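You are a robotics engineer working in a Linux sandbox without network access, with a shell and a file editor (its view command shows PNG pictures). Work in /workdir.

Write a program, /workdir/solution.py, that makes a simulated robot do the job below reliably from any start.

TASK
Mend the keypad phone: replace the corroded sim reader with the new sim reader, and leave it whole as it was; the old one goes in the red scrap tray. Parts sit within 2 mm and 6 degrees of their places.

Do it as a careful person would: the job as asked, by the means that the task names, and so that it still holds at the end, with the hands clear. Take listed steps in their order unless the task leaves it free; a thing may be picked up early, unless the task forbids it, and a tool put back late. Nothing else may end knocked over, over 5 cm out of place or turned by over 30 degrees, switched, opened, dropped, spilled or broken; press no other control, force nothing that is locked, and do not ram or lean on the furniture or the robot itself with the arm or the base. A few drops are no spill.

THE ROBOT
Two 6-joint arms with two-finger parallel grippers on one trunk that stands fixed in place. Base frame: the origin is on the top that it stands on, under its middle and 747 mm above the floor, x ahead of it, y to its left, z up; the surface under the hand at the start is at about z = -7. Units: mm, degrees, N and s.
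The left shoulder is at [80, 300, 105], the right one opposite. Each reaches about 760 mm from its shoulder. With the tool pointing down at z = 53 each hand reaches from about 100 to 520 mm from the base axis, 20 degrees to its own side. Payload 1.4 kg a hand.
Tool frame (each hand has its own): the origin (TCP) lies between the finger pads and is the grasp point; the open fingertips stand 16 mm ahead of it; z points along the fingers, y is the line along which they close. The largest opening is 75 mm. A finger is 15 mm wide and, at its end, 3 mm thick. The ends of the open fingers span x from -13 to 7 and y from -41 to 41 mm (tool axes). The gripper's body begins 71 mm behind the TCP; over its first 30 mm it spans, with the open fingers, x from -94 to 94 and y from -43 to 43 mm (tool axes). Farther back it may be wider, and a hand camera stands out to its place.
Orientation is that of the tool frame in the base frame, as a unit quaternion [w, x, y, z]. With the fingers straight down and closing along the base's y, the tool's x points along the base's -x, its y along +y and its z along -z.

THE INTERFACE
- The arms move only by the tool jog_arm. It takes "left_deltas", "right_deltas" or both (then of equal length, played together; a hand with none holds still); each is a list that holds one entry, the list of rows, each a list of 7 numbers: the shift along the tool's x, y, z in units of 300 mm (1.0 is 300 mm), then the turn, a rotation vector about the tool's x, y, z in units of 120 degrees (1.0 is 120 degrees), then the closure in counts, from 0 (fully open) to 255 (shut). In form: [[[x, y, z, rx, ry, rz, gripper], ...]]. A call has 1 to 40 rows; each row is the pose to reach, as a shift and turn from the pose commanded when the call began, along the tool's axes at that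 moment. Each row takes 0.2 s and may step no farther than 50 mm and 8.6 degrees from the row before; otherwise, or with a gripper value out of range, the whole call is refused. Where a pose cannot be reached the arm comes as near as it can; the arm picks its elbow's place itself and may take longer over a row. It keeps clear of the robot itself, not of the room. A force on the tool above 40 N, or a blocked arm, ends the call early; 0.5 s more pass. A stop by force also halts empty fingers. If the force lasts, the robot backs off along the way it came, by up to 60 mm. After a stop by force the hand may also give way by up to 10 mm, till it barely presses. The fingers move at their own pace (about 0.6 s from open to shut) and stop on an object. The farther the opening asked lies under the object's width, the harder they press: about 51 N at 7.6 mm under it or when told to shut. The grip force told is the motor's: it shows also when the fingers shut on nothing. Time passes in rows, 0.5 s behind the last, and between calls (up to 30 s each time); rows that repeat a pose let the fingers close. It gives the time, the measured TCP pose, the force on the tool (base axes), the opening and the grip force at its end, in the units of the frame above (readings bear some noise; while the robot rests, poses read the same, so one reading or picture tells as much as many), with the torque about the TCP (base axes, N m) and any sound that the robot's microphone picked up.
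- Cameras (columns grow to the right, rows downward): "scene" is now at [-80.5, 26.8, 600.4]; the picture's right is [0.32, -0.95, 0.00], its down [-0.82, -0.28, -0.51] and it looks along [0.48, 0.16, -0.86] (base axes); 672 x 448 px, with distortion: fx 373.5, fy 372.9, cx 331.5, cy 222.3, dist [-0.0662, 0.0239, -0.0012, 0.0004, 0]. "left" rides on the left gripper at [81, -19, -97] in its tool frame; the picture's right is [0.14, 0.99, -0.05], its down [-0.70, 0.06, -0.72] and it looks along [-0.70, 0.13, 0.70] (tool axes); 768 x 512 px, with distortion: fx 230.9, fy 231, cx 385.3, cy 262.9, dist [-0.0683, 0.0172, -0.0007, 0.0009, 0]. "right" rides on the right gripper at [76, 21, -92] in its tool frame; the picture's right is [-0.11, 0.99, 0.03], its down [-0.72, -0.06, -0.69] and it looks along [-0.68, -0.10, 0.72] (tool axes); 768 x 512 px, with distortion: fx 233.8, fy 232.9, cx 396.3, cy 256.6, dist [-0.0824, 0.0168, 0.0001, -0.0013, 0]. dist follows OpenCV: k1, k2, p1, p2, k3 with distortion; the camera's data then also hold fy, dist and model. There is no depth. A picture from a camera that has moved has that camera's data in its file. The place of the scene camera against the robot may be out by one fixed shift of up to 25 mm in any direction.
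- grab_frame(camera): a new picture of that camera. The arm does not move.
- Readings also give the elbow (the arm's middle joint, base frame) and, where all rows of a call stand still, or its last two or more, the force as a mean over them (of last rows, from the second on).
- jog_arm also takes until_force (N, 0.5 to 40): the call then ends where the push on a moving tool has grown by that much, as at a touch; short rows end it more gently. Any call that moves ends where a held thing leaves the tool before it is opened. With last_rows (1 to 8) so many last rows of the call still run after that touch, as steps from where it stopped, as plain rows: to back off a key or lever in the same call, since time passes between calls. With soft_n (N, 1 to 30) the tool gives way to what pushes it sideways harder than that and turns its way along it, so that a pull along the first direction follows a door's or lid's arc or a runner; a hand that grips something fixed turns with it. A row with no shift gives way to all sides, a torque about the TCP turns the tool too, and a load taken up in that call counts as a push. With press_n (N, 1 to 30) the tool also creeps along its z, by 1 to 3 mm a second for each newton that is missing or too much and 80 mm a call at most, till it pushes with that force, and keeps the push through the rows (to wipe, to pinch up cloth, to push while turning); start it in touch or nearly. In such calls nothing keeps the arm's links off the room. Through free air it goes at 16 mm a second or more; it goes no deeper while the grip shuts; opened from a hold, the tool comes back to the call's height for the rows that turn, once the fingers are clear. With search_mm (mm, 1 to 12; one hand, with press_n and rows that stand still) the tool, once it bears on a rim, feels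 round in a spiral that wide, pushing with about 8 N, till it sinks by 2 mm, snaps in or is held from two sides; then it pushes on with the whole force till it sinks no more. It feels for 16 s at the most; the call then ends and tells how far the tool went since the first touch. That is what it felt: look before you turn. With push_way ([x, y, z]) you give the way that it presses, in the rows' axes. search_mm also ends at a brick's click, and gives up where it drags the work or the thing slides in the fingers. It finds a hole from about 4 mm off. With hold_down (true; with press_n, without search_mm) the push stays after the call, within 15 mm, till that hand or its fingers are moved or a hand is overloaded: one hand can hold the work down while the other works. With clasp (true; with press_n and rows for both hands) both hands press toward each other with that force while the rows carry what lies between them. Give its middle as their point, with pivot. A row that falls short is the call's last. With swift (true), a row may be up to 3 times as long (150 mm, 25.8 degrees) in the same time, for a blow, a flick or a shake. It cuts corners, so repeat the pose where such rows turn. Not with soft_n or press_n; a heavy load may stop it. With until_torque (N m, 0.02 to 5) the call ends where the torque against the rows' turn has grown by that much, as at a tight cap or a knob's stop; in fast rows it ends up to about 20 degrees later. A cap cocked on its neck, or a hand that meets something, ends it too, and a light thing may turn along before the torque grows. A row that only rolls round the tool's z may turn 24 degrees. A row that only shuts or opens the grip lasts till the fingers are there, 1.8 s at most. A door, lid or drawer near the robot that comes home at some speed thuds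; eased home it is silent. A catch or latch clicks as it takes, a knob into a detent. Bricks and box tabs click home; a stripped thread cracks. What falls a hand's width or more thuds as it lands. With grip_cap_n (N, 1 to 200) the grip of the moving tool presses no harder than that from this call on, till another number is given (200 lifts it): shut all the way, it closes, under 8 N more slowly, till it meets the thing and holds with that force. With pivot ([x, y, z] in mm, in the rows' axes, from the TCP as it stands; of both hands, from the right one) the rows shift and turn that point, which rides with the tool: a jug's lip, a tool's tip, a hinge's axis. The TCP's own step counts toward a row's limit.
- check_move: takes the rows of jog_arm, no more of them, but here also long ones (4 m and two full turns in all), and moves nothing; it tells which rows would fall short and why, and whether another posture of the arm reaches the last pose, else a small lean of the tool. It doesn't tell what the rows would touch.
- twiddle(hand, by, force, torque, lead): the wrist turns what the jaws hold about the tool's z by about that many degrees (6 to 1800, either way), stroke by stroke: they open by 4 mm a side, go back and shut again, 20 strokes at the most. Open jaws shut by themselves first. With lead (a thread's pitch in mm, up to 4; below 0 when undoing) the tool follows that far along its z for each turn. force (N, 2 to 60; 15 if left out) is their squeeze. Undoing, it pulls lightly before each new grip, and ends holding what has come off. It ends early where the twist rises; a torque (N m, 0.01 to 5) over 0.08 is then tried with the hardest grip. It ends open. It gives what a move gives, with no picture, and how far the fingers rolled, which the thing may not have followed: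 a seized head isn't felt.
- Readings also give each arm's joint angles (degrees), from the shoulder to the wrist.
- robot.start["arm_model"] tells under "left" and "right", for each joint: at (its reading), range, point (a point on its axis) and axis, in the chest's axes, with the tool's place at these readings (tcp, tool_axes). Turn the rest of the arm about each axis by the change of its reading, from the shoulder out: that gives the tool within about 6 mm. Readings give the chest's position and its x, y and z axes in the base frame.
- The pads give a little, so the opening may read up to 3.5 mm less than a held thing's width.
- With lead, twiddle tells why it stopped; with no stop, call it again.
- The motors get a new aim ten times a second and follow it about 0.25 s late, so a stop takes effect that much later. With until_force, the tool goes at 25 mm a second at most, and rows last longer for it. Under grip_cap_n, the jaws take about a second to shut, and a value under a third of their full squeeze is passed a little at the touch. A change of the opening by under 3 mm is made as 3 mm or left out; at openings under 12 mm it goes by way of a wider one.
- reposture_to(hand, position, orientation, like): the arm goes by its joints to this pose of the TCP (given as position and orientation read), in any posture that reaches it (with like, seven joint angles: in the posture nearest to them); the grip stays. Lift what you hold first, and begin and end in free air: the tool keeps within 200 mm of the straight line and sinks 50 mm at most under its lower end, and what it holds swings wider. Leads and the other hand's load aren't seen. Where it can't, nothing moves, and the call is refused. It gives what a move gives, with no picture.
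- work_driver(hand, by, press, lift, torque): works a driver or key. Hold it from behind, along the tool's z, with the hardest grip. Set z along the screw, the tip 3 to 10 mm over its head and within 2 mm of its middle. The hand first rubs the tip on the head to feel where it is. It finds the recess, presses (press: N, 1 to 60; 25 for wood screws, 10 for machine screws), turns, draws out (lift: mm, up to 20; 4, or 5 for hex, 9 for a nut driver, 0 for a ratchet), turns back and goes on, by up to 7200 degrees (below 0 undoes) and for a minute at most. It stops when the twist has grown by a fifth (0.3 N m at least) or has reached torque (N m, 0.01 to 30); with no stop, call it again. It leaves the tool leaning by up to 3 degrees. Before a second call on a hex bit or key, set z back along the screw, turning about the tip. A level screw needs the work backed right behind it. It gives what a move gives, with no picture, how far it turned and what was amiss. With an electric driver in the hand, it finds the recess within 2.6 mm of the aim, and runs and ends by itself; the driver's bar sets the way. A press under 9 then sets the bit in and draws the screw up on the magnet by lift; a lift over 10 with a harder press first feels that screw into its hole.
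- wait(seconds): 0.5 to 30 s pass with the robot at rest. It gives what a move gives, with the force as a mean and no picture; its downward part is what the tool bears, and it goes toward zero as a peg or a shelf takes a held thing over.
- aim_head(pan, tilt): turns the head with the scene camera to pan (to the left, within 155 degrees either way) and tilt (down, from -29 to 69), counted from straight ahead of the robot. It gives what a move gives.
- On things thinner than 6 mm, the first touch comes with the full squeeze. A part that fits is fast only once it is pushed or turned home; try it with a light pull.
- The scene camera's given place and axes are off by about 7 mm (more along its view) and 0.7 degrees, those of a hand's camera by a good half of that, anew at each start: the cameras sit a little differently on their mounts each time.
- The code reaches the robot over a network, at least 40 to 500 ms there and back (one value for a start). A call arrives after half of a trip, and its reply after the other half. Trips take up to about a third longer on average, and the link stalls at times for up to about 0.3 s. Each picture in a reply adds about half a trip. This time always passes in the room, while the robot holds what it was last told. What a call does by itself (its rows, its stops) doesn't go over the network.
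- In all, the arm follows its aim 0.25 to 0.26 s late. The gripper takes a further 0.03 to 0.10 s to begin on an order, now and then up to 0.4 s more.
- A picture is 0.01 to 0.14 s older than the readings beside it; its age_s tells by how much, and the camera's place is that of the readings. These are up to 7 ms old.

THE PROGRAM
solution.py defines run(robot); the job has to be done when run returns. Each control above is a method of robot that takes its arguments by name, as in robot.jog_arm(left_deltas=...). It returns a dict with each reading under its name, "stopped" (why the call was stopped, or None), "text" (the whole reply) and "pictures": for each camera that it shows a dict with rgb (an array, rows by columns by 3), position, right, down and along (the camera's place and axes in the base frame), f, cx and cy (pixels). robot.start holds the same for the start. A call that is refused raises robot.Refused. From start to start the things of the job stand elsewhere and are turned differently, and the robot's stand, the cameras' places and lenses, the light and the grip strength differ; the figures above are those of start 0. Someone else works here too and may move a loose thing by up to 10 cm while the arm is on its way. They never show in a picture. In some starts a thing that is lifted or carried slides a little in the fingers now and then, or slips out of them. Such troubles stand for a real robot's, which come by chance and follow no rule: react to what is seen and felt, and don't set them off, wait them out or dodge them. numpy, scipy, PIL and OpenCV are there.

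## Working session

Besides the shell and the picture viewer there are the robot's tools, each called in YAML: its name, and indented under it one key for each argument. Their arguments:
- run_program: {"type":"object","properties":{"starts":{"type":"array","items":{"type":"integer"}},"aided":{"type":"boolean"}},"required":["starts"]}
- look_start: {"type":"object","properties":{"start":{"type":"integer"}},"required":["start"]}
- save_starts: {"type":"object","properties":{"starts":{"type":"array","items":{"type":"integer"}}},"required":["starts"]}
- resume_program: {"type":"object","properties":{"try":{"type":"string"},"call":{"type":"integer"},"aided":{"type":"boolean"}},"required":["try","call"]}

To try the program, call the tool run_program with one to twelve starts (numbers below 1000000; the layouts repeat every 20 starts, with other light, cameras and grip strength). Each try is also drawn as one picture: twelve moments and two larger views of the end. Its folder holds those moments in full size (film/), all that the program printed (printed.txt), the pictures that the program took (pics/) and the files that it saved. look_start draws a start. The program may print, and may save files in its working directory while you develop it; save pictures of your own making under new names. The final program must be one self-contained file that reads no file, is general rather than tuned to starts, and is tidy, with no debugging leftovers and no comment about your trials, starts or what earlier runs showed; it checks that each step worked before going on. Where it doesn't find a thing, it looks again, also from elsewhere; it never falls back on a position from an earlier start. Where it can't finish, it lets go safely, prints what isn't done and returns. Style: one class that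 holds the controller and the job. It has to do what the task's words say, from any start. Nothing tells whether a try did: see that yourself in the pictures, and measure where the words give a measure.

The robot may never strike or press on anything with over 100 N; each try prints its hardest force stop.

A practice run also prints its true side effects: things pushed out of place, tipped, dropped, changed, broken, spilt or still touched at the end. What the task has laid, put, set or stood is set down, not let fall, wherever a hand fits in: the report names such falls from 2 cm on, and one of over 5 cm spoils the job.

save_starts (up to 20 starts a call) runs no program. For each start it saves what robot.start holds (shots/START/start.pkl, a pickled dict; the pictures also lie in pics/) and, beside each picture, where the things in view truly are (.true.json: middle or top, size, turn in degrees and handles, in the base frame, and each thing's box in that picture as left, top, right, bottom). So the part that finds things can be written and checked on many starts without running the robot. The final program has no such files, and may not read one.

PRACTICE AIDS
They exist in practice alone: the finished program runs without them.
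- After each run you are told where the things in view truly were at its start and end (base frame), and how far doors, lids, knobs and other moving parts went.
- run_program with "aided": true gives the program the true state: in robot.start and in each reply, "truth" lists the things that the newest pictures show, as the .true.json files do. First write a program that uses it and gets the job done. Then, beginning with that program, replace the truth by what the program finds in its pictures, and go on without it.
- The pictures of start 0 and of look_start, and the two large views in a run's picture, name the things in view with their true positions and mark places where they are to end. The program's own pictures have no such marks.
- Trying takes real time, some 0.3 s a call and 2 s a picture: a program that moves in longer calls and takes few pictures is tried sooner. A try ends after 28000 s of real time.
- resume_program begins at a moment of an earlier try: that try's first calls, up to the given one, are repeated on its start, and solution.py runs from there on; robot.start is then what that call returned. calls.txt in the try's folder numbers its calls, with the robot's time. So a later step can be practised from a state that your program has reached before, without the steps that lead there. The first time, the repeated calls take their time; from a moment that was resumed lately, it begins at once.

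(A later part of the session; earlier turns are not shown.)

run_program:
  starts: [200,204,208,212,214,221,223,226,229,233,237,239]
  aided: true

```text
start 200: the program ran to its end; ended at 71 s after 46 calls; force stops 0; side effects: kp cover is still touched; picture: runs/015_start200/film.png
truly, at the start (base frame, mm): new sim reader middle [251.0, 226.0, 10.0], turned -65.0 degrees; teal back cover middle [303.0, 101.0, 26.0], turned -83.0 degrees; scrap top [335.0, -83.0, -3.0], turned -83.0 degrees; spares rest middle [231.0, 267.0, 0.0], turned -65.0 degrees; red scrap tray middle [335.0, -83.0, 5.0], turned -83.0 degrees; leaflet middle [589.0, 5.0, 136.0], turned -82.0 degrees
truly, at the end (base frame, mm): new sim reader middle [251.0, 226.0, 10.0], turned -65.0 degrees; white battery middle [290.0, 99.0, 27.0], turned -83.0 degrees; teal back cover middle [314.0, 87.0, 70.0], turned -84.0 degrees; scrap top [335.0, -83.0, -3.0], turned -83.0 degrees; red scrap tray middle [335.0, -83.0, 5.0], turned -83.0 degrees; spares rest middle [231.0, 267.0, 0.0], turned -65.0 degrees; leaflet middle [589.0, 5.0, 136.0], turned -82.0 degrees; power bank lid middle [418.0, -797.0, 10.0], turned -83.0 degrees; purple cell middle [288.0, -837.0, 29.0], turned -82.0 degrees; lid rest middle [418.0, -797.0, 0.0], turned -83.0 degrees; purple cell middle [237.0, -843.0, 29.0], turned -94.0 degrees
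e 1403, in run
    s.run()
    ~~~~~^^
  File "solution.py", line 1355, in run
    self.shift(*steps[0][:2])
    ~~~~~~~~~~^^^^^^^^^^^^^^^
  File "solution.py", line 1437, in shift
    _shift(s, *a); s.stage += 1
    ~~~~~~^^^^^^^
  File "solution.py", line 1320, in shift
    put(name)
    ~~~^^^^^^
  File "solution.py", line 1200, in park
    if not self.travel(pose(*spot[:2], 8 - body.foot) @ inv(facing_away(self.in_hand)) for spot in best):
           ~~~~~~~~~~~^^^^^^^^^^^^^^^^^^^^^^^^^^^^^^^^^^^^^^^^^^^^^^^^^^^^^^^^^^^^^^^^^^^^^^^^^^^^^^^^^^
  File "solution.py", line 1422, in travel
    way = s.route(goal)
TypeError: PhoneRepair.route() missing 1 required positional argument: 'detour'

start 204: the program ran to its end; ended at 152 s after 113 calls; force stops 0; side effects: kp old is still touched; picture: runs/015_start204/film.png
truly, at the start (base frame, mm): new sim reader middle [307.0, 210.0, 17.0], turned -87.0 degrees; teal back cover middle [284.0, 14.0, 32.0], turned -120.0 degrees; scrap top [192.0, -140.0, 2.0], turned -120.0 degrees; spares rest middle [305.0, 256.0, 6.0], turned -87.0 degrees; red scrap tray middle [192.0, -140.0, 11.0], turned -120.0 degrees; leaflet middle [534.0, 4.0, 125.0], turned -119.0 degrees
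truly, at the end (base frame, mm): new sim reader middle [307.0, 210.0, 17.0], turned -87.0 degrees; white battery middle [133.0, -10.0, 1.0], turned -120.0 degrees; teal back cover middle [98.0, 92.0, 4.0], turned -120.0 degrees; corroded sim reader middle [272.0, 21.0, 43.0], turned -120.0 degrees; scrap top [192.0, -140.0, 2.0], turned -120.0 degrees; red scrap tray middle [192.0, -140.0, 11.0], turned -120.0 degrees; spares rest middle [305.0, 256.0, 6.0], turned -87.0 degrees; leaflet middle [534.0, 4.0, 125.0], turned -119.0 degrees
elf.shift(*steps[0][:2])
    ~~~~~~~~~~^^^^^^^^^^^^^^^
  File "solution.py", line 1437, in shift
    _shift(s, *a); s.stage += 1
    ~~~~~~^^^^^^^
  File "solution.py", line 1320, in shift
    put(name)
    ~~~^^^^^^
  File "solution.py", line 1233, in scrap
    self.reach_tray()
    ~~~~~~~~~~~~~~~^^
  File "solution.py", line 1222, in reach_tray
    if not self.travel(stand for stand in stands if self.joints_for(raised(stand, -30)) is not None):
           ~~~~~~~~~~~^^^^^^^^^^^^^^^^^^^^^^^^^^^^^^^^^^^^^^^^^^^^^^^^^^^^^^^^^^^^^^^^^^^^^^^^^^^^^^
  File "solution.py", line 1422, in travel
    way = s.route(goal)
TypeError: PhoneRepair.route() missing 1 required positional argument: 'detour'

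start 208: the program ran to its end; ended at 72 s after 49 calls; force stops 0; side effects: kp cover is still touched; picture: runs/015_start208/film.png
truly, at the start (base frame, mm): new sim reader middle [236.0, 86.0, 17.0], turned -55.0 degrees; teal back cover middle [302.0, -21.0, 32.0], turned -81.0 degrees; scrap top [278.0, -128.0, 3.0], turned -179.0 degrees; red scrap tray middle [278.0, -128.0, 11.0], turned -179.0 degrees; leaflet middle [508.0, 50.0, 125.0], turned -92.0 degrees; spares rest middle [209.0, 126.0, 7.0], turned -55.0 degrees
truly, at the end (base frame, mm): new sim reader middle [236.0, 86.0, 17.0], turned -55.0 degrees; white battery middle [288.0, -23.0, 34.0], turned -81.0 degrees; teal back cover middle [309.0, -38.0, 91.0], turned -82.0 degrees; scrap top [278.0, -128.0, 3.0], turned -179.0 degrees; red scrap tray middle [278.0, -128.0, 11.0], turned -179.0 degrees; leaflet middle [508.0, 50.0, 125.0], turned -92.0 degrees; spares rest middle [209.0, 126.0, 7.0], turned -55.0 degrees
e 1403, in run
    s.run()
    ~~~~~^^
  File "solution.py", line 1355, in run
    self.shift(*steps[0][:2])
    ~~~~~~~~~~^^^^^^^^^^^^^^^
  File "solution.py", line 1437, in shift
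    _shift(s, *a); s.stage += 1
    ~~~~~~^^^^^^^
  File "solution.py", line 1320, in shift
    put(name)
    ~~~^^^^^^
  File "solution.py", line 1200, in park
    if not self.travel(pose(*spot[:2], 8 - body.foot) @ inv(facing_away(self.in_hand)) for spot in best):
           ~~~~~~~~~~~^^^^^^^^^^^^^^^^^^^^^^^^^^^^^^^^^^^^^^^^^^^^^^^^^^^^^^^^^^^^^^^^^^^^^^^^^^^^^^^^^^
  File "solution.py", line 1422, in travel
    way = s.route(goal)
TypeError: PhoneRepair.route() missing 1 required positional argument: 'detour'

start 212: the program ran to its end; ended at 194 s after 122 calls; force stops 0; side effects: kp old is still touched; picture: runs/015_start212/film.png
truly, at the start (base frame, mm): new sim reader middle [263.0, 142.0, 9.0], turned -92.0 degrees; teal back cover middle [307.0, -3.0, 25.0], turned -76.0 degrees; scrap top [365.0, -181.0, -6.0], turned -63.0 degrees; red scrap tray middle [365.0, -181.0, 2.0], turned -63.0 degrees; spares rest middle [265.0, 184.0, -1.0], turned -92.0 degrees; leaflet middle [575.0, 50.0, 114.0], turned -80.0 degrees
truly, at the end (base frame, mm): new sim reader middle [263.0, 142.0, 9.0], turned -92.0 degrees; white battery middle [108.0, -60.0, -7.0], turned -76.0 degrees; teal back cover middle [162.0, 52.0, -3.0], turned -76.0 degrees; corroded sim reader middle [293.0, -6.0, 37.0], turned -76.0 degrees; scrap top [365.0, -181.0, -6.0], turned -63.0 degrees; red scrap tray middle [365.0, -181.0, 2.0], turned -63.0 degrees; spares rest middle [265.0, 184.0, -1.0], turned -92.0 degrees; leaflet middle [575.0, 50.0, 114.0], turned -80.0 degrees
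elf.shift(*steps[0][:2])
    ~~~~~~~~~~^^^^^^^^^^^^^^^
  File "solution.py", line 1437, in shift
    _shift(s, *a); s.stage += 1
    ~~~~~~^^^^^^^
  File "solution.py", line 1320, in shift
    put(name)
    ~~~^^^^^^
  File "solution.py", line 1233, in scrap
    self.reach_tray()
    ~~~~~~~~~~~~~~~^^
  File "solution.py", line 1222, in reach_tray
    if not self.travel(stand for stand in stands if self.joints_for(raised(stand, -30)) is not None):
           ~~~~~~~~~~~^^^^^^^^^^^^^^^^^^^^^^^^^^^^^^^^^^^^^^^^^^^^^^^^^^^^^^^^^^^^^^^^^^^^^^^^^^^^^^
  File "solution.py", line 1422, in travel
    way = s.route(goal)
TypeError: PhoneRepair.route() missing 1 required positional argument: 'detour'

start 214: the program ran to its end; ended at 214 s after 146 calls; force stops 0; side effects: kp new is still touched; picture: runs/015_start214/film.png
truly, at the start (base frame, mm): new sim reader middle [253.0, 172.0, 9.0], turned -81.0 degrees; teal back cover middle [340.0, -12.0, 24.0], turned -99.0 degrees; scrap top [319.0, -193.0, -5.0], turned -92.0 degrees; red scrap tray middle [319.0, -193.0, 4.0], turned -92.0 degrees; spares rest middle [246.0, 216.0, -1.0], turned -81.0 degrees; leaflet middle [576.0, 11.0, 120.0], turned -113.0 degrees
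truly, at the end (base frame, mm): new sim reader middle [252.0, 174.0, 40.0], turned -80.0 degrees; white battery middle [352.0, 108.0, -7.0], turned -99.0 degrees; teal back cover middle [166.0, 68.0, -3.0], turned -99.0 degrees; corroded sim reader middle [317.0, -179.0, -3.0], turned -60.0 degrees; scrap top [319.0, -193.0, -5.0], turned -92.0 degrees; spares rest middle [246.0, 216.0, -1.0], turned -81.0 degrees; red scrap tray middle [319.0, -193.0, 4.0], turned -92.0 degrees; leaflet middle [576.0, 11.0, 120.0], turned -113.0 degrees
    s.run()
    ~~~~~^^
  File "solution.py", line 1355, in run
    self.shift(*steps[0][:2])
    ~~~~~~~~~~^^^^^^^^^^^^^^^
  File "solution.py", line 1437, in shift
    _shift(s, *a); s.stage += 1
    ~~~~~~^^^^^^^
  File "solution.py", line 1320, in shift
    put(name)
    ~~~^^^^^^
  File "solution.py", line 1286, in fit
    self.lower_into_seat(name)
    ~~~~~~~~~~~~~~~~~~~~^^^^^^
  File "solution.py", line 1259, in lower_into_seat
    if not self.travel([raised(entry(part.pocket), 4)]):
           ~~~~~~~~~~~^^^^^^^^^^^^^^^^^^^^^^^^^^^^^^^^^
  File "solution.py", line 1422, in travel
    way = s.route(goal)
TypeError: PhoneRepair.route() missing 1 required positional argument: 'detour'

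start 221: the program ran to its end; ended at 241 s after 147 calls; force stops 0; side effects: kp new is still touched; picture: runs/015_start221/film.png
truly, at the start (base frame, mm): new sim reader middle [253.0, 248.0, 11.0], turned -115.0 degrees; teal back cover middle [296.0, 79.0, 25.0], turned -101.0 degrees; scrap top [270.0, -122.0, -3.0], turned -100.0 degrees; spares rest middle [273.0, 292.0, 1.0], turned -115.0 degrees; red scrap tray middle [270.0, -122.0, 5.0], turned -100.0 degrees; leaflet middle [527.0, 70.0, 123.0], turned -99.0 degrees
truly, at the end (base frame, mm): new sim reader middle [254.0, 248.0, 40.0], turned -115.0 degrees; white battery middle [86.0, 96.0, -5.0], turned -102.0 degrees; teal back cover middle [172.0, 5.0, -1.0], turned -101.0 degrees; corroded sim reader middle [268.0, -107.0, -1.0], turned -91.0 degrees; scrap top [270.0, -122.0, -3.0], turned -100.0 degrees; spares rest middle [273.0, 292.0, 1.0], turned -115.0 degrees; leaflet middle [527.0, 70.0, 123.0], turned -99.0 degrees; red scrap tray middle [270.0, -122.0, 5.0], turned -100.0 degrees; power bank lid middle [123.0, -810.0, 10.0], turned -101.0 degrees; lid rest middle [123.0, -810.0, 0.0], turned -101.0 degrees
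    s.run()
    ~~~~~^^
  File "solution.py", line 1355, in run
    self.shift(*steps[0][:2])
    ~~~~~~~~~~^^^^^^^^^^^^^^^
  File "solution.py", line 1437, in shift
    _shift(s, *a); s.stage += 1
    ~~~~~~^^^^^^^
  File "solution.py", line 1320, in shift
    put(name)
    ~~~^^^^^^
  File "solution.py", line 1286, in fit
    self.lower_into_seat(name)
    ~~~~~~~~~~~~~~~~~~~~^^^^^^
  File "solution.py", line 1259, in lower_into_seat
    if not self.travel([raised(entry(part.pocket), 4)]):
           ~~~~~~~~~~~^^^^^^^^^^^^^^^^^^^^^^^^^^^^^^^^^
  File "solution.py", line 1422, in travel
    way = s.route(goal)
TypeError: PhoneRepair.route() missing 1 required positional argument: 'detour'

start 223: the program ran to its end; ended at 223 s after 162 calls; force stops 0; side effects: kp new is still touched; picture: runs/015_start223/film.png
truly, at the start (base frame, mm): new sim reader middle [320.0, 186.0, 12.0], turned -81.0 degrees; teal back cover middle [242.0, 7.0, 26.0], turned -97.0 degrees; scrap top [230.0, -178.0, -2.0], turned -99.0 degrees; spares rest middle [313.0, 229.0, 2.0], turned -81.0 degrees; leaflet middle [505.0, -76.0, 134.0], turned -96.0 degrees; red scrap tray middle [230.0, -178.0, 7.0], turned -99.0 degrees
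truly, at the end (base frame, mm): new sim reader middle [320.0, 187.0, 39.0], turned -82.0 degrees; white battery middle [114.0, -65.0, -4.0], turned -97.0 degrees; teal back cover middle [181.0, 125.0, 0.0], turned -97.0 degrees; corroded sim reader middle [230.0, -169.0, 0.0], turned -61.0 degrees; scrap top [230.0, -178.0, -2.0], turned -99.0 degrees; spares rest middle [313.0, 229.0, 2.0], turned -81.0 degrees; red scrap tray middle [230.0, -178.0, 7.0], turned -99.0 degrees; leaflet middle [505.0, -76.0, 134.0], turned -96.0 degrees
    s.run()
    ~~~~~^^
  File "solution.py", line 1355, in run
    self.shift(*steps[0][:2])
    ~~~~~~~~~~^^^^^^^^^^^^^^^
  File "solution.py", line 1437, in shift
    _shift(s, *a); s.stage += 1
    ~~~~~~^^^^^^^
  File "solution.py", line 1320, in shift
    put(name)
    ~~~^^^^^^
  File "solution.py", line 1286, in fit
    self.lower_into_seat(name)
    ~~~~~~~~~~~~~~~~~~~~^^^^^^
  File "solution.py", line 1259, in lower_into_seat
    if not self.travel([raised(entry(part.pocket), 4)]):
           ~~~~~~~~~~~^^^^^^^^^^^^^^^^^^^^^^^^^^^^^^^^^
  File "solution.py", line 1422, in travel
    way = s.route(goal)
TypeError: PhoneRepair.route() missing 1 required positional argument: 'detour'

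start 226: the program ran to its end; ended at 59 s after 46 calls; force stops 0; side effects: kp cover is still touched; picture: runs/015_start226/film.png
truly, at the start (base frame, mm): teal back cover middle [222.0, 214.0, 25.0], turned -88.0 degrees; scrap top [241.0, 23.0, -3.0], turned -81.0 degrees; leaflet middle [477.0, 215.0, 125.0], turned -90.0 degrees; red scrap tray middle [241.0, 23.0, 5.0], turned -81.0 degrees; spares rest middle [219.0, 439.0, 1.0], turned -100.0 degrees; power bank lid middle [260.0, -690.0, 11.0], turned -88.0 degrees; lid rest middle [260.0, -690.0, 1.0], turned -88.0 degrees
truly, at the end (base frame, mm): new sim reader middle [212.0, 398.0, 11.0], turned -100.0 degrees; teal back cover middle [226.0, 210.0, 47.0], turned -88.0 degrees; scrap top [241.0, 23.0, -3.0], turned -81.0 degrees; red scrap tray middle [241.0, 23.0, 5.0], turned -81.0 degrees; spares rest middle [219.0, 439.0, 1.0], turned -100.0 degrees; leaflet middle [477.0, 215.0, 125.0], turned -90.0 degrees; power bank lid middle [260.0, -690.0, 11.0], turned -88.0 degrees; lid rest middle [260.0, -690.0, 1.0], turned -88.0 degrees; purple cell middle [127.0, -715.0, 30.0], turned -88.0 degrees; purple cell middle [128.0, -763.0, 30.0], turned -89.0 degrees; cell stand middle [103.0, -788.0, 2.0], turned -88.0 degrees; silver sleeve middle [265.0, -840.0, 31.0], turned -88.0 degrees
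e 1403, in run
    s.run()
    ~~~~~^^
  File "solution.py", line 1355, in run
    self.shift(*steps[0][:2])
    ~~~~~~~~~~^^^^^^^^^^^^^^^
  File "solution.py", line 1437, in shift
    _shift(s, *a); s.stage += 1
    ~~~~~~^^^^^^^
  File "solution.py", line 1320, in shift
    put(name)
    ~~~^^^^^^
  File "solution.py", line 1200, in park
    if not self.travel(pose(*spot[:2], 8 - body.foot) @ inv(facing_away(self.in_hand)) for spot in best):
           ~~~~~~~~~~~^^^^^^^^^^^^^^^^^^^^^^^^^^^^^^^^^^^^^^^^^^^^^^^^^^^^^^^^^^^^^^^^^^^^^^^^^^^^^^^^^^
  File "solution.py", line 1422, in travel
    way = s.route(goal)
TypeError: PhoneRepair.route() missing 1 required positional argument: 'detour'

start 229: the program ran to its end; ended at 234 s after 142 calls; force stops 0; side effects: kp new is still touched; picture: runs/015_start229/film.png
truly, at the start (base frame, mm): new sim reader middle [169.0, 89.0, 14.0], turned -62.0 degrees; teal back cover middle [305.0, -40.0, 29.0], turned -77.0 degrees; scrap top [359.0, -227.0, 1.0], turned -72.0 degrees; red scrap tray middle [359.0, -227.0, 9.0], turned -72.0 degrees; leaflet middle [563.0, 68.0, 129.0], turned -79.0 degrees; spares rest middle [147.0, 130.0, 5.0], turned -62.0 degrees
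truly, at the end (base frame, mm): new sim reader middle [170.0, 89.0, 44.0], turned -63.0 degrees; white battery middle [118.0, -29.0, -1.0], turned -77.0 degrees; teal back cover middle [319.0, 88.0, 3.0], turned -77.0 degrees; corroded sim reader middle [355.0, -212.0, 3.0], turned -61.0 degrees; scrap top [359.0, -227.0, 1.0], turned -72.0 degrees; spares rest middle [147.0, 130.0, 5.0], turned -62.0 degrees; red scrap tray middle [359.0, -227.0, 9.0], turned -72.0 degrees; leaflet middle [563.0, 68.0, 129.0], turned -79.0 degrees
    s.run()
    ~~~~~^^
  File "solution.py", line 1355, in run
    self.shift(*steps[0][:2])
    ~~~~~~~~~~^^^^^^^^^^^^^^^
  File "solution.py", line 1437, in shift
    _shift(s, *a); s.stage += 1
    ~~~~~~^^^^^^^
  File "solution.py", line 1320, in shift
    put(name)
    ~~~^^^^^^
  File "solution.py", line 1286, in fit
    self.lower_into_seat(name)
    ~~~~~~~~~~~~~~~~~~~~^^^^^^
  File "solution.py", line 1259, in lower_into_seat
    if not self.travel([raised(entry(part.pocket), 4)]):
           ~~~~~~~~~~~^^^^^^^^^^^^^^^^^^^^^^^^^^^^^^^^^
  File "solution.py", line 1422, in travel
    way = s.route(goal)
TypeError: PhoneRepair.route() missing 1 required positional argument: 'detour'

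start 233: the program ran to its end; ended at 204 s after 170 calls; force stops 0; side effects: kp new is still touched; picture: runs/015_start233/film.png
truly, at the start (base frame, mm): new sim reader middle [241.0, 395.0, 14.0], turned -48.0 degrees; teal back cover middle [175.0, 186.0, 31.0], turned -76.0 degrees; scrap top [226.0, 3.0, 0.0], turned -77.0 degrees; spares rest middle [211.0, 428.0, 4.0], turned -48.0 degrees; leaflet middle [439.0, 115.0, 122.0], turned -68.0 degrees; red scrap tray middle [226.0, 3.0, 8.0], turned -77.0 degrees; power bank lid middle [393.0, -692.0, 13.0], turned -76.0 degrees; lid rest middle [393.0, -692.0, 3.0], turned -76.0 degrees
truly, at the end (base frame, mm): new sim reader middle [242.0, 395.0, 43.0], turned -48.0 degrees; white battery middle [102.0, 73.0, -1.0], turned -77.0 degrees; teal back cover middle [84.0, -87.0, 2.0], turned -76.0 degrees; corroded sim reader middle [219.0, 16.0, 2.0], turned -90.0 degrees; scrap top [226.0, 3.0, 0.0], turned -77.0 degrees; spares rest middle [211.0, 428.0, 4.0], turned -48.0 degrees; power bank lid middle [393.0, -692.0, 13.0], turned -76.0 degrees; lid rest middle [393.0, -692.0, 3.0], turned -76.0 degrees; leaflet middle [439.0, 115.0, 122.0], turned -68.0 degrees; purple cell middle [268.0, -745.0, 33.0], turned -68.0 degrees; purple cell middle [218.0, -758.0, 33.0], turned -80.0 degrees; purple cell middle [279.0, -791.0, 33.0], turned -57.0 degrees; red scrap tray middle [226.0, 3.0, 8.0], turned -77.0 degrees; purple cell middle [229.0, -803.0, 33.0], turned -72.0 degrees; cell stand middle [260.0, -821.0, 5.0], turned -76.0 degrees; purple cell middle [290.0, -837.0, 33.0], turned -60.0 degrees
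    s.run()
    ~~~~~^^
  File "solution.py", line 1355, in run
    self.shift(*steps[0][:2])
    ~~~~~~~~~~^^^^^^^^^^^^^^^
  File "solution.py", line 1437, in shift
    _shift(s, *a); s.stage += 1
    ~~~~~~^^^^^^^
  File "solution.py", line 1320, in shift
    put(name)
    ~~~^^^^^^
  File "solution.py", line 1286, in fit
    self.lower_into_seat(name)
    ~~~~~~~~~~~~~~~~~~~~^^^^^^
  File "solution.py", line 1259, in lower_into_seat
    if not self.travel([raised(entry(part.pocket), 4)]):
           ~~~~~~~~~~~^^^^^^^^^^^^^^^^^^^^^^^^^^^^^^^^^
  File "solution.py", line 1422, in travel
    way = s.route(goal)
TypeError: PhoneRepair.route() missing 1 required positional argument: 'detour'

start 237: the program ran to its end; ended at 83 s after 46 calls; force stops 0; side effects: kp cover is still touched; picture: runs/015_start237/film.png
truly, at the start (base frame, mm): new sim reader middle [284.0, 261.0, 11.0], turned -85.0 degrees; teal back cover middle [211.0, 100.0, 26.0], turned -97.0 degrees; scrap top [204.0, -85.0, -2.0], turned -107.0 degrees; spares rest middle [280.0, 304.0, 2.0], turned -85.0 degrees; leaflet middle [468.0, 140.0, 134.0], turned -95.0 degrees; red scrap tray middle [204.0, -85.0, 6.0], turned -107.0 degrees
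truly, at the end (base frame, mm): new sim reader middle [284.0, 261.0, 11.0], turned -85.0 degrees; teal back cover middle [214.0, 96.0, 48.0], turned -97.0 degrees; scrap top [204.0, -85.0, -2.0], turned -107.0 degrees; red scrap tray middle [204.0, -85.0, 6.0], turned -107.0 degrees; spares rest middle [280.0, 304.0, 2.0], turned -85.0 degrees; leaflet middle [468.0, 140.0, 134.0], turned -95.0 degrees; power bank lid middle [105.0, -799.0, 13.0], turned -97.0 degrees; lid rest middle [105.0, -799.0, 2.0], turned -97.0 degrees
e 1403, in run
    s.run()
    ~~~~~^^
  File "solution.py", line 1355, in run
    self.shift(*steps[0][:2])
    ~~~~~~~~~~^^^^^^^^^^^^^^^
  File "solution.py", line 1437, in shift
    _shift(s, *a); s.stage += 1
    ~~~~~~^^^^^^^
  File "solution.py", line 1320, in shift
    put(name)
    ~~~^^^^^^
  File "solution.py", line 1200, in park
    if not self.travel(pose(*spot[:2], 8 - body.foot) @ inv(facing_away(self.in_hand)) for spot in best):
           ~~~~~~~~~~~^^^^^^^^^^^^^^^^^^^^^^^^^^^^^^^^^^^^^^^^^^^^^^^^^^^^^^^^^^^^^^^^^^^^^^^^^^^^^^^^^^
  File "solution.py", line 1422, in travel
    way = s.route(goal)
TypeError: PhoneRepair.route() missing 1 required positional argument: 'detour'

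start 239: the program ran to its end; ended at 61 s after 46 calls; force stops 0; side effects: kp cover is still touched; picture: runs/015_start239/film.png
truly, at the start (base frame, mm): new sim reader middle [338.0, 165.0, 9.0], turned -81.0 degrees; teal back cover middle [266.0, 55.0, 24.0], turned -86.0 degrees; scrap top [293.0, -132.0, -5.0], turned -90.0 degrees; spares rest middle [331.0, 209.0, -1.0], turned -81.0 degrees; red scrap tray middle [293.0, -132.0, 4.0], turned -90.0 degrees; leaflet middle [557.0, 86.0, 135.0], turned -90.0 degrees
truly, at the end (base frame, mm): new sim reader middle [338.0, 165.0, 9.0], turned -81.0 degrees; white battery middle [253.0, 54.0, 26.0], turned -86.0 degrees; teal back cover middle [275.0, 38.0, 70.0], turned -87.0 degrees; scrap top [293.0, -132.0, -5.0], turned -90.0 degrees; red scrap tray middle [293.0, -132.0, 4.0], turned -90.0 degrees; spares rest middle [331.0, 209.0, -1.0], turned -81.0 degrees; leaflet middle [557.0, 86.0, 135.0], turned -90.0 degrees
e 1403, in run
    s.run()
    ~~~~~^^
  File "solution.py", line 1355, in run
    self.shift(*steps[0][:2])
    ~~~~~~~~~~^^^^^^^^^^^^^^^
  File "solution.py", line 1437, in shift
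    _shift(s, *a); s.stage += 1
    ~~~~~~^^^^^^^
  File "solution.py", line 1320, in shift
    put(name)
    ~~~^^^^^^
  File "solution.py", line 1200, in park
    if not self.travel(pose(*spot[:2], 8 - body.foot) @ inv(facing_away(self.in_hand)) for spot in best):
           ~~~~~~~~~~~^^^^^^^^^^^^^^^^^^^^^^^^^^^^^^^^^^^^^^^^^^^^^^^^^^^^^^^^^^^^^^^^^^^^^^^^^^^^^^^^^^
  File "solution.py", line 1422, in travel
    way = s.route(goal)
TypeError: PhoneRepair.route() missing 1 required positional argument: 'detour'
```

```bash
cd /workdir && cat dev/drop.py && cat dev/trial.py && cat build.sh && wc -l src/*
```

```text
_travel = PhoneRepair.travel
DROPS = 2


def travel(s, goals):
    if not hasattr(s, 'plan'):
        rng = np.random.default_rng(int(np.asarray(s.robot.start['pictures']['left']['rgb']).sum()) + SEED)
        s.plan = {int(k): float(rng.choice([0, rng.uniform(0.05, 0.95), rng.uniform(0.05, 0.95), 1])) for k in rng.choice(6, DROPS, replace=False)}
        s.stage = 0
    if s.held and s.stage in s.plan and s.in_step:
        f = s.plan.pop(s.stage)
        for goal in goals:
            way = s.route(goal)
            if way:
                top = raised(goal, max(s.hand[2, 3] - goal[2, 3], 0))
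                if f == 1: s.glide(*way)
                elif f > 0: s.glide(moved(s.hand, gap(s.hand, top) * f))
                s.note('DROP', s.held, f, numbers(s.hand))
                s.set_opening(s.opening + 8); s.set_opening(0); s.in_step = False
                raise RuntimeError('test drop')
    return _travel(s, goals)


_shift = PhoneRepair.shift


def shift(s, *a):
    _shift(s, *a); s.stage += 1


PhoneRepair.travel = travel; PhoneRepair.shift = shift
SEED = 0


import pickle, time, traceback
np.set_printoptions(precision=2, suppress=True, linewidth=250)
NOTES = []


def fmt(a):
    if isinstance(a, np.ndarray): return '[' + ' '.join('%.2f' % x for x in a.ravel()) + ']'
    return '%.2f' % a if isinstance(a, float) else str(a)


class Tap:
    def __init__(s, robot):
        s.r = robot; s.start = robot.start; s.Refused = robot.Refused; s.log = [('start', robot.start)]; s.truth = {}; s.job = None
    def __getattr__(s, name):
        def call(**kw):
            rep = getattr(s.r, name)(**kw); r = dict(rep); r['call'] = name
            r['state'] = pickle.dumps({k: v for k, v in vars(s.job).items() if k not in ('robot', 'reply')})
            r['pictures'] = {c: {**p, 'rgb': cv2.imencode('.png', np.asarray(p['rgb']))[1]} for c, p in (rep.get('pictures') or {}).items()}
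            tag = '/'.join(f.name for f in traceback.extract_stack() if hasattr(PhoneRepair, f.name) and f.name not in ('run', 'jog', 'drive', 'snap'))
            s.log.append((tag, r))
            x = [l for l in rep['text'].split('\n') if not l.startswith(('left_', 'right_', 'left joints', 'right joints', 'chest', 'head', 'time', 'taken', 'every row', 'stops so far'))]
            if x or rep['stopped']: NOTES.append(f"{len(s.log) - 1} ! {tag} {rep['stopped']} {x}")
            return rep
        return call


def note(s, *a):
    NOTES.append(' '.join(map(fmt, (len(s.robot.log) - 1, *a, '| hand', numbers(s.hand), 'F', s.reply['left_ft_force'], 'w', s.opening, 't', s.reply['time_s']))))


PhoneRepair.note = note


def run(robot):
    t = Tap(robot); s = t.job = PhoneRepair(t)
    try:
        s.run()
    except Exception:
        print(traceback.format_exc()[-700:])
    finally:
        pickle.dump(t.log, open('log.pkl', 'wb')); open('notes.txt', 'w').write('\n'.join(NOTES) + '\n')
#!/bin/bash
cd /workdir
if [ "$1" = final ]; then cat src/*.py | grep -v '#DEV' > solution.py; else cat src/*.py dev/trial.py "$@" > solution.py; fi
python3 -m py_compile solution.py; rm -rf __pycache__; wc -l solution.py
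   83 src/a_geom.py
  128 src/b_shapes.py
  246 src/c_vision.py
  293 src/d_arm.py
  256 src/e_see.py
  358 src/f_job.py
 1364 total
```

```bash
cd /workdir && cat src/f_job.py
```

```text
    # ------------------------------------------------------------ handling

    def servo(self, goal, tolerance):
        """Creep and look by turns until the hand is at the pose that goal() gives."""
        for _ in range(4):
            self.settle(goal(), tolerance)
            self.look()
            if norm(self.weights(tolerance) @ gap(self.hand, goal())) < 1.7:
                break
        self.note("servo", gap(goal(), self.hand))  #DEV

    def grip_pose(self, name, height):
        """The hand's pose across a part, with the fingertips this far over its top."""
        place = levelled(self.places[name]) if tilt(self.places[name]) < 5 else self.places[name]
        facing = unit((place[:3, 3] - self.shoulder)[:2]) + unit(self.base[:2, 0])
        return place @ pose(z=height, rz=0 if place[:2, 0] @ facing > 0 else 180)

    def over(self, goal, height):
        """The pose from which the hand comes to a goal when it sinks by this height."""
        return moved(goal, height * self.arc())

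    def approach(self, name):
        """Bring the hand over a part and see it there; search for it if it isn't."""
        for _ in range(3):
            if name in self.places:
                self.set_opening(2 * self.body(name).half_y + 16)
                if not self.travel([self.grip_pose(name, 14)]):
                    raise RuntimeError(f"the {name} is out of reach")
                if self.see(name):
                    return
            self.find(name)
        raise RuntimeError(f"the {name} can't be made out")

    def rest_on(self, name, along=0.0):
        """Rest the nearly shut fingertips on a part, this far from its middle."""
        self.set_opening(4)
        start = self.over(self.grip_pose(name, 0) @ pose(along), 6)
        self.glide(start)
        self.settle(start, (0.9, 0.9, 2, 1.2, 1.2, 3))
        if not self.sink(5, 12):
            raise RuntimeError(f"the {name} is not where it seemed")

    def feel_top(self, name):
        """Find the true height of a part by touch, and move its place along the camera's line of sight."""
        sight = (self.hand @ self.mount - self.places[name])[:3, 3]
        self.rest_on(name)
        trim = self.trim
        self.trim = trim + (0, 0, TOUCH_GIVE, 0, 0, 0)
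        self.look()
        excess = apply(inv(self.places[name]), self.hand[:3, 3])[2]
        self.note("top", name, excess, numbers(inv(self.places[name]) @ self.hand))  #DEV
        self.places[name] = pose(*sight * excess / sight[2]) @ self.places[name]
        self.trim = trim
        self.lift(6)

    def check_grip(self):
        if self.held and self.opening < 2 * self.body(self.held).half_y - 4:
            raise RuntimeError(f"the {self.held} slipped out of the fingers")

    def straddle(self, name, depth):
        """Lower the open fingers beside a part, by sight."""
        self.set_opening(2 * self.body(name).half_y + 11)
        self.servo(lambda: self.grip_pose(name, -depth), ROUGH if depth > 5 else AT_DEPTH)

    def straddle_in_rails(self, name):
        """Lower the barely open fingers beside a reader until they rest on the rails of its seat."""
        self.set_opening(2 * self.body(name).half_y + 1.9)
        self.servo(lambda: self.over(self.grip_pose(name, 0), 4), CENTRED)
        self.sink(5, 9)
        self.look()
        self.note("rails", numbers(inv(self.places[name]) @ self.hand))  #DEV

    def depth_on(self, name):
        """How far the fingertips reach under a part's top."""
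        return (inv(self.hand) @ self.places[name])[2, 3]

    def grasp(self, name, seated):
        """Shut the fingers on a part. Gives whether they got a good hold of it."""
        width, depth = 2 * self.body(name).half_y, PARTS[name].grip_depth
        for left in (2, 1, 0):
            if seated and not PARTS[name].snaps:
                self.straddle_in_rails(name)
            else:
                self.straddle(name, depth)
            if not seated and self.depth_on(name) < depth / 3:
                return False
            self.set_opening(0)
            self.note("grip", name, width, depth)  #DEV
            excess = self.opening + 0.5 - width
            if abs(excess) > 0.6 + width / 25:
                depth -= np.sign(excess)
            elif not left or self.depth_on(name) > LEAST_GRIP_DEPTH:
                return True
            self.set_opening(width + 11)
            self.rise(self.places[name][2, 3] + 6)
            if not seated and abs(excess) > 3:
                break
        return False

    def slide_clear(self, name):
        """Draw a part that has fallen against something out onto the bare table, with the fingertips on it."""
        place, body = self.places[name], self.body(name)
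        rim, normals = slab_outline(body, np.zeros(3))
        if apply(place, rim)[:, 2].min() + body.foot > 10 or not self.view_from_above(place[:3, 3], place[0, 3]):
            return
        room, around = table_room(self.look()), apply(place, rim + 6 * normals)
        ways = [apply(pose(rz=turn), (28, 0, 0)) for turn in range(0, 360, 15)]
        way = max(ways, key=lambda shift: np.minimum(room(around + shift), 10).mean())
        self.approach(name)
        self.rest_on(name)
        slide = pose(*way[:2], -body.foot - self.hand[2, 3])
        self.note("slide", name, way)  #DEV
        self.glide(raised(self.hand, -4), raised(slide @ levelled(self.hand), -5))
        self.note("slid", name)  #DEV
        self.places[name] = slide @ levelled(self.places[name])

    def pick(self, name):
        """Take a part, from its seat or from where it lies."""
        self.approach(name)
        if self.off_seat(name) > 1.5:
            self.feel_top(name)
        seated = self.off_seat(name) < 2.5
        if not self.grasp(name, seated):
            self.slide_clear(name)
            raise RuntimeError(f"the fingers got no hold of the {name}")
        if name == "cover" and self.tray is None:
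            self.set_scale(self.opening / COVER_GRIP_WIDTH)
        self.take_hold(name)
        if seated:
            self.pull()
        self.rise(CARRY_HEIGHT + self.overhang())
        self.look()

    def set_scale(self, scale):
        self.note("scale", self.scale * 100, scale * 100)  #DEV
        self.places = {name: frame(place[:3, :3], place[:3, 3] * scale / self.scale) for name, place in self.places.items()}
        self.scale = scale

    def take_hold(self, name):
        """Note how a part sits between the fingers, which have squared it up."""
        view = self.look()
        held = inv(self.hand) @ self.grip_pose(name, 0)
        x, _, z, _, pitch, _ = numbers(held)
        turned = PARTS[name].snaps and (inv(self.hand) @ self.places[name])[0, 0] < 0
        self.held = name
        self.grip = self.in_hand = pose(x, 0, z, ry=pitch) @ pose(rz=180 * turned)
        self.note("hold", numbers(held))  #DEV
        self.see_held(view)

    def pull(self):
        """Pull harder and harder until the held part leaves its seat."""
        rest, height = self.readings, self.hand[2, 3]
        for force in range(3, 38, 3):
            self.drive([rest + self.load(force)] * 2)
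            self.check_grip()
            if self.hand[2, 3] > height + 3 + force / 8:
                self.note("pulled", force)  #DEV
                return
        self.drive([self.readings] * 2)
        raise RuntimeError(f"the {self.held} does not come out")

    def press(self, most):
        """Push down harder and harder, up to this force or until a part snaps in, and ease off."""
        rest = self.readings
        for force in range(7, most + 1, 5):
            done = self.drive([rest + self.load(-force)] * 3)
            self.note("press", force)  #DEV
            if self.latched or not done:
                break
        self.drive([self.aim + (self.readings - self.aim) * share for share in (0.4, 0.7, 0.9, 0.9)])

    def release(self):
        """Open the fingers round the held part and lift them clear."""
        name, self.held = self.held, None
        self.places[name] = levelled(self.hand @ self.in_hand)
        self.set_opening(2 * self.body(name).half_y + 14)
        self.rise(self.places[name][2, 3] + 13)

    # ------------------------------------------------------------ steps

    def park(self, name):
        """Lay the held part on a bare piece of the table, chosen while the arm is over the phone."""
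        if norm(self.hand[:2, 3]) > 60:
            self.travel([pose(z=CARRY_HEIGHT + self.overhang())])
        body, room = self.body(name), table_room(self.scene_view())
        outline = [(x, y, 0) for x in np.linspace(-body.half_x, body.half_x, 7) for y in (-body.half_y, 0, body.half_y)]
        fingers = [(x, y * (body.half_y + 12), 0) for x in (0, 25) for y in (-1, 1)]
        spots = level_shifts(300, 10)
        margin = room(spots[:, None] + np.array(outline + fingers)).min(1)
        reach = norm((spots - self.shoulder)[:, :2], axis=1)
        worth = (np.minimum(margin, 25) + np.minimum(room(spots + (100, 0, 0)), 6) - norm(spots, axis=1) / 25
                 - np.maximum(np.abs(reach - 290) - 60, 0) / 8 - np.maximum(spots[:, 0], 0) / 10)
        best = [spots[k] for k in np.argsort(-worth)[:150] if margin[k] > 5]
        if not self.travel(pose(*spot[:2], 8 - body.foot) @ inv(facing_away(self.in_hand)) for spot in best):
            raise RuntimeError(f"there is no room to lay the {name} down")
        self.look()
        if not self.sink(6, 20):
            raise RuntimeError("the table is not where it seemed")
        self.note("parked", numbers(self.hand @ self.in_hand))  #DEV
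        self.release()
        self.confirm(name)

    def spot_tray(self):
        """Find the scrap tray with the head camera."""
        for pan in (0, -35, 35):
            self.robot.aim_head(pan=pan, tilt=62)
            tray = find_tray(self.scene_view())
            if tray is not None:
                return tray
        raise RuntimeError("the scrap tray was not found")

    def reach_tray(self):
        """Bring the hand over the near half of the tray, such that it can go down from there."""
        spot = self.tray[:2, 3] - 8 * unit(self.tray[:2, 3] - self.shoulder[:2])
        stands = self.leaning((*spot, CARRY_HEIGHT))
        if not self.travel(stand for stand in stands if self.joints_for(raised(stand, -30)) is not None):
            raise RuntimeError("the scrap tray is out of reach")

    def scrapped(self, name):
        """Whether this is the old reader and it was last seen in the tray."""
        return name == "old reader" and self.tray is not None and norm((self.places[name] - self.tray)[:2, 3]) < 48

    def scrap(self, name):
        """Lay the held part in the red tray."""
        self.tray = self.spot_tray()
        for _ in range(3):
            self.reach_tray()
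            seen = find_tray(self.look())
            self.note("tray", numbers(self.tray), None if seen is None else numbers(seen))  #DEV
            self.tray = self.spot_tray() if seen is None else seen
            if norm((self.tray - self.hand)[:2, 3]) < 22:
                break
        else:
            raise RuntimeError("the scrap tray is not where it seemed")
        self.glide(raised(self.hand, -28))
        if not self.sink(8, 25):
            raise RuntimeError("the scrap tray's floor was not felt")
        self.note("scrapped")  #DEV
        self.release()
        self.rise(CARRY_HEIGHT + 25)
        self.confirm(name)
        if not self.scrapped(name):
            raise RuntimeError(f"the {name} does not lie in the tray")

    def lower_into_seat(self, name):
        """Line the held part up over its seat and let it sink in; try again if it lands on the rim."""
        seat, part = self.seat(name), PARTS[name]
        angle = min(30 / self.body(name).half_x, 1.2)

        def entry(height):
            return self.over(raised(seat, height) @ inv(self.in_hand), 3)

        if not self.travel([raised(entry(part.pocket), 4)]):
            raise RuntimeError("the phone is out of reach")
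        self.look()
        for left in (2, 1, 0):
            if part.pocket > 3:
                self.servo(lambda: entry(part.pocket), ROUGH)
                self.glide(entry(3))
            self.servo(lambda: entry(min(part.pocket, 3)), (0.3, 0.3, 1.2, 1.5 * angle, 1.3 * angle, angle))
            self.note("entry", name, gap(seat, self.places[name]))  #DEV
            self.sink(4, 10)
            self.look()
            self.note("sunk", name, gap(seat, self.places[name]))  #DEV
            if gap(seat, self.places[name])[2] < part.rest or not left:
                return
            self.lift(5)

    def press_home(self, name):
        """Press on the middle of a part, and then near its ends, unless it has snapped in."""
        for along in (0, -0.6, 0.6):
            if not self.latched:
                self.rest_on(name, along * self.body(name).half_x)
                self.press(32)
                self.rise(self.places[name][2, 3] + 10)

    def fit(self, name):
        """Set the held part into its seat, press it home and check that it sits there."""
        part, self.latched = PARTS[name], False
        self.lower_into_seat(name)
        self.press(32 if part.snaps else 7)
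        self.look()
        self.note("pressed", name, self.latched, gap(self.seat(name), self.places[name]))  #DEV
        self.release()
        self.approach(name)
        if self.off_seat(name) < 5:
            if part.snaps:
                self.press_home(name)
            else:
                self.feel_top(name)
        self.note("fitted", name, self.latched, self.off_seat(name), gap(self.seat(name), self.places[name]))  #DEV
        if not self.latched and (part.snaps or self.off_seat(name) > 1.3):
            raise RuntimeError(f"the {name} does not sit in its seat")

    def prepare(self):
        """Move the right arm out of the way, draw the left one in, and get to know the phone."""
        self.jog("right", self.read_hand("right"), [pose(260, -420, 110)], 0)
        self.glide(pose(self.shoulder[0] + 215, self.hand[1, 3], 100))
        self.feel_slack()
        self.find_phone()
        self.calibrate()
        self.places = {name: self.seat(name) for name in ("cover", "battery", "old reader")}

    def shift(self, name, put):
        """Take a part and put it somewhere, starting afresh when something goes wrong."""
        for left in range(6, -1, -1):
            try:
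                if name not in self.places:
                    self.find(name)
                    if self.scrapped(name):
                        return
                if self.held is None:
                    self.pick(name)
                put(name)
                return
            except (RuntimeError, self.robot.Refused) as trouble:
                self.note("TROUBLE", name, trouble)  #DEV
                self.recover()
                if not left:
                    raise
                print(f"Trying the {name} again: {trouble}.")

    def recover(self):
        """Let the fingers come to rest; if they turn out to be empty, the part is lost near them."""
        self.drive([self.readings] * 4)
        if self.held and self.opening < 2 * self.body(self.held).half_y - 4:
            self.places[self.held] = self.hand
            self.forget(self.held)
            self.held = None

    def withdraw(self):
        """Lay down whatever is still held, and take the hand well clear."""
        try:
            if self.held:
                self.park(self.held)
        except (RuntimeError, self.robot.Refused):
            if self.held:
                self.sink(2, 70)
                self.release()
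        self.rise(110)

    def run(self):
        steps = [("cover", self.park, "take the cover off"), ("battery", self.park, "take the battery out"),
                 ("old reader", self.scrap, "scrap the old reader"), ("new reader", self.fit, "fit the new reader"),
                 ("battery", self.fit, "put the battery back"), ("cover", self.fit, "put the cover back")]
        try:
            self.prepare()
            while steps:
                self.shift(*steps[0][:2])
                steps.pop(0)
            print("The phone is mended.")
        except (RuntimeError, self.robot.Refused) as trouble:
            print(f"Stopped: {trouble}. Not done: {', '.join(words for _, _, words in steps)}.")
        self.withdraw()


def run(robot):
    PhoneRepair(robot).run()
```

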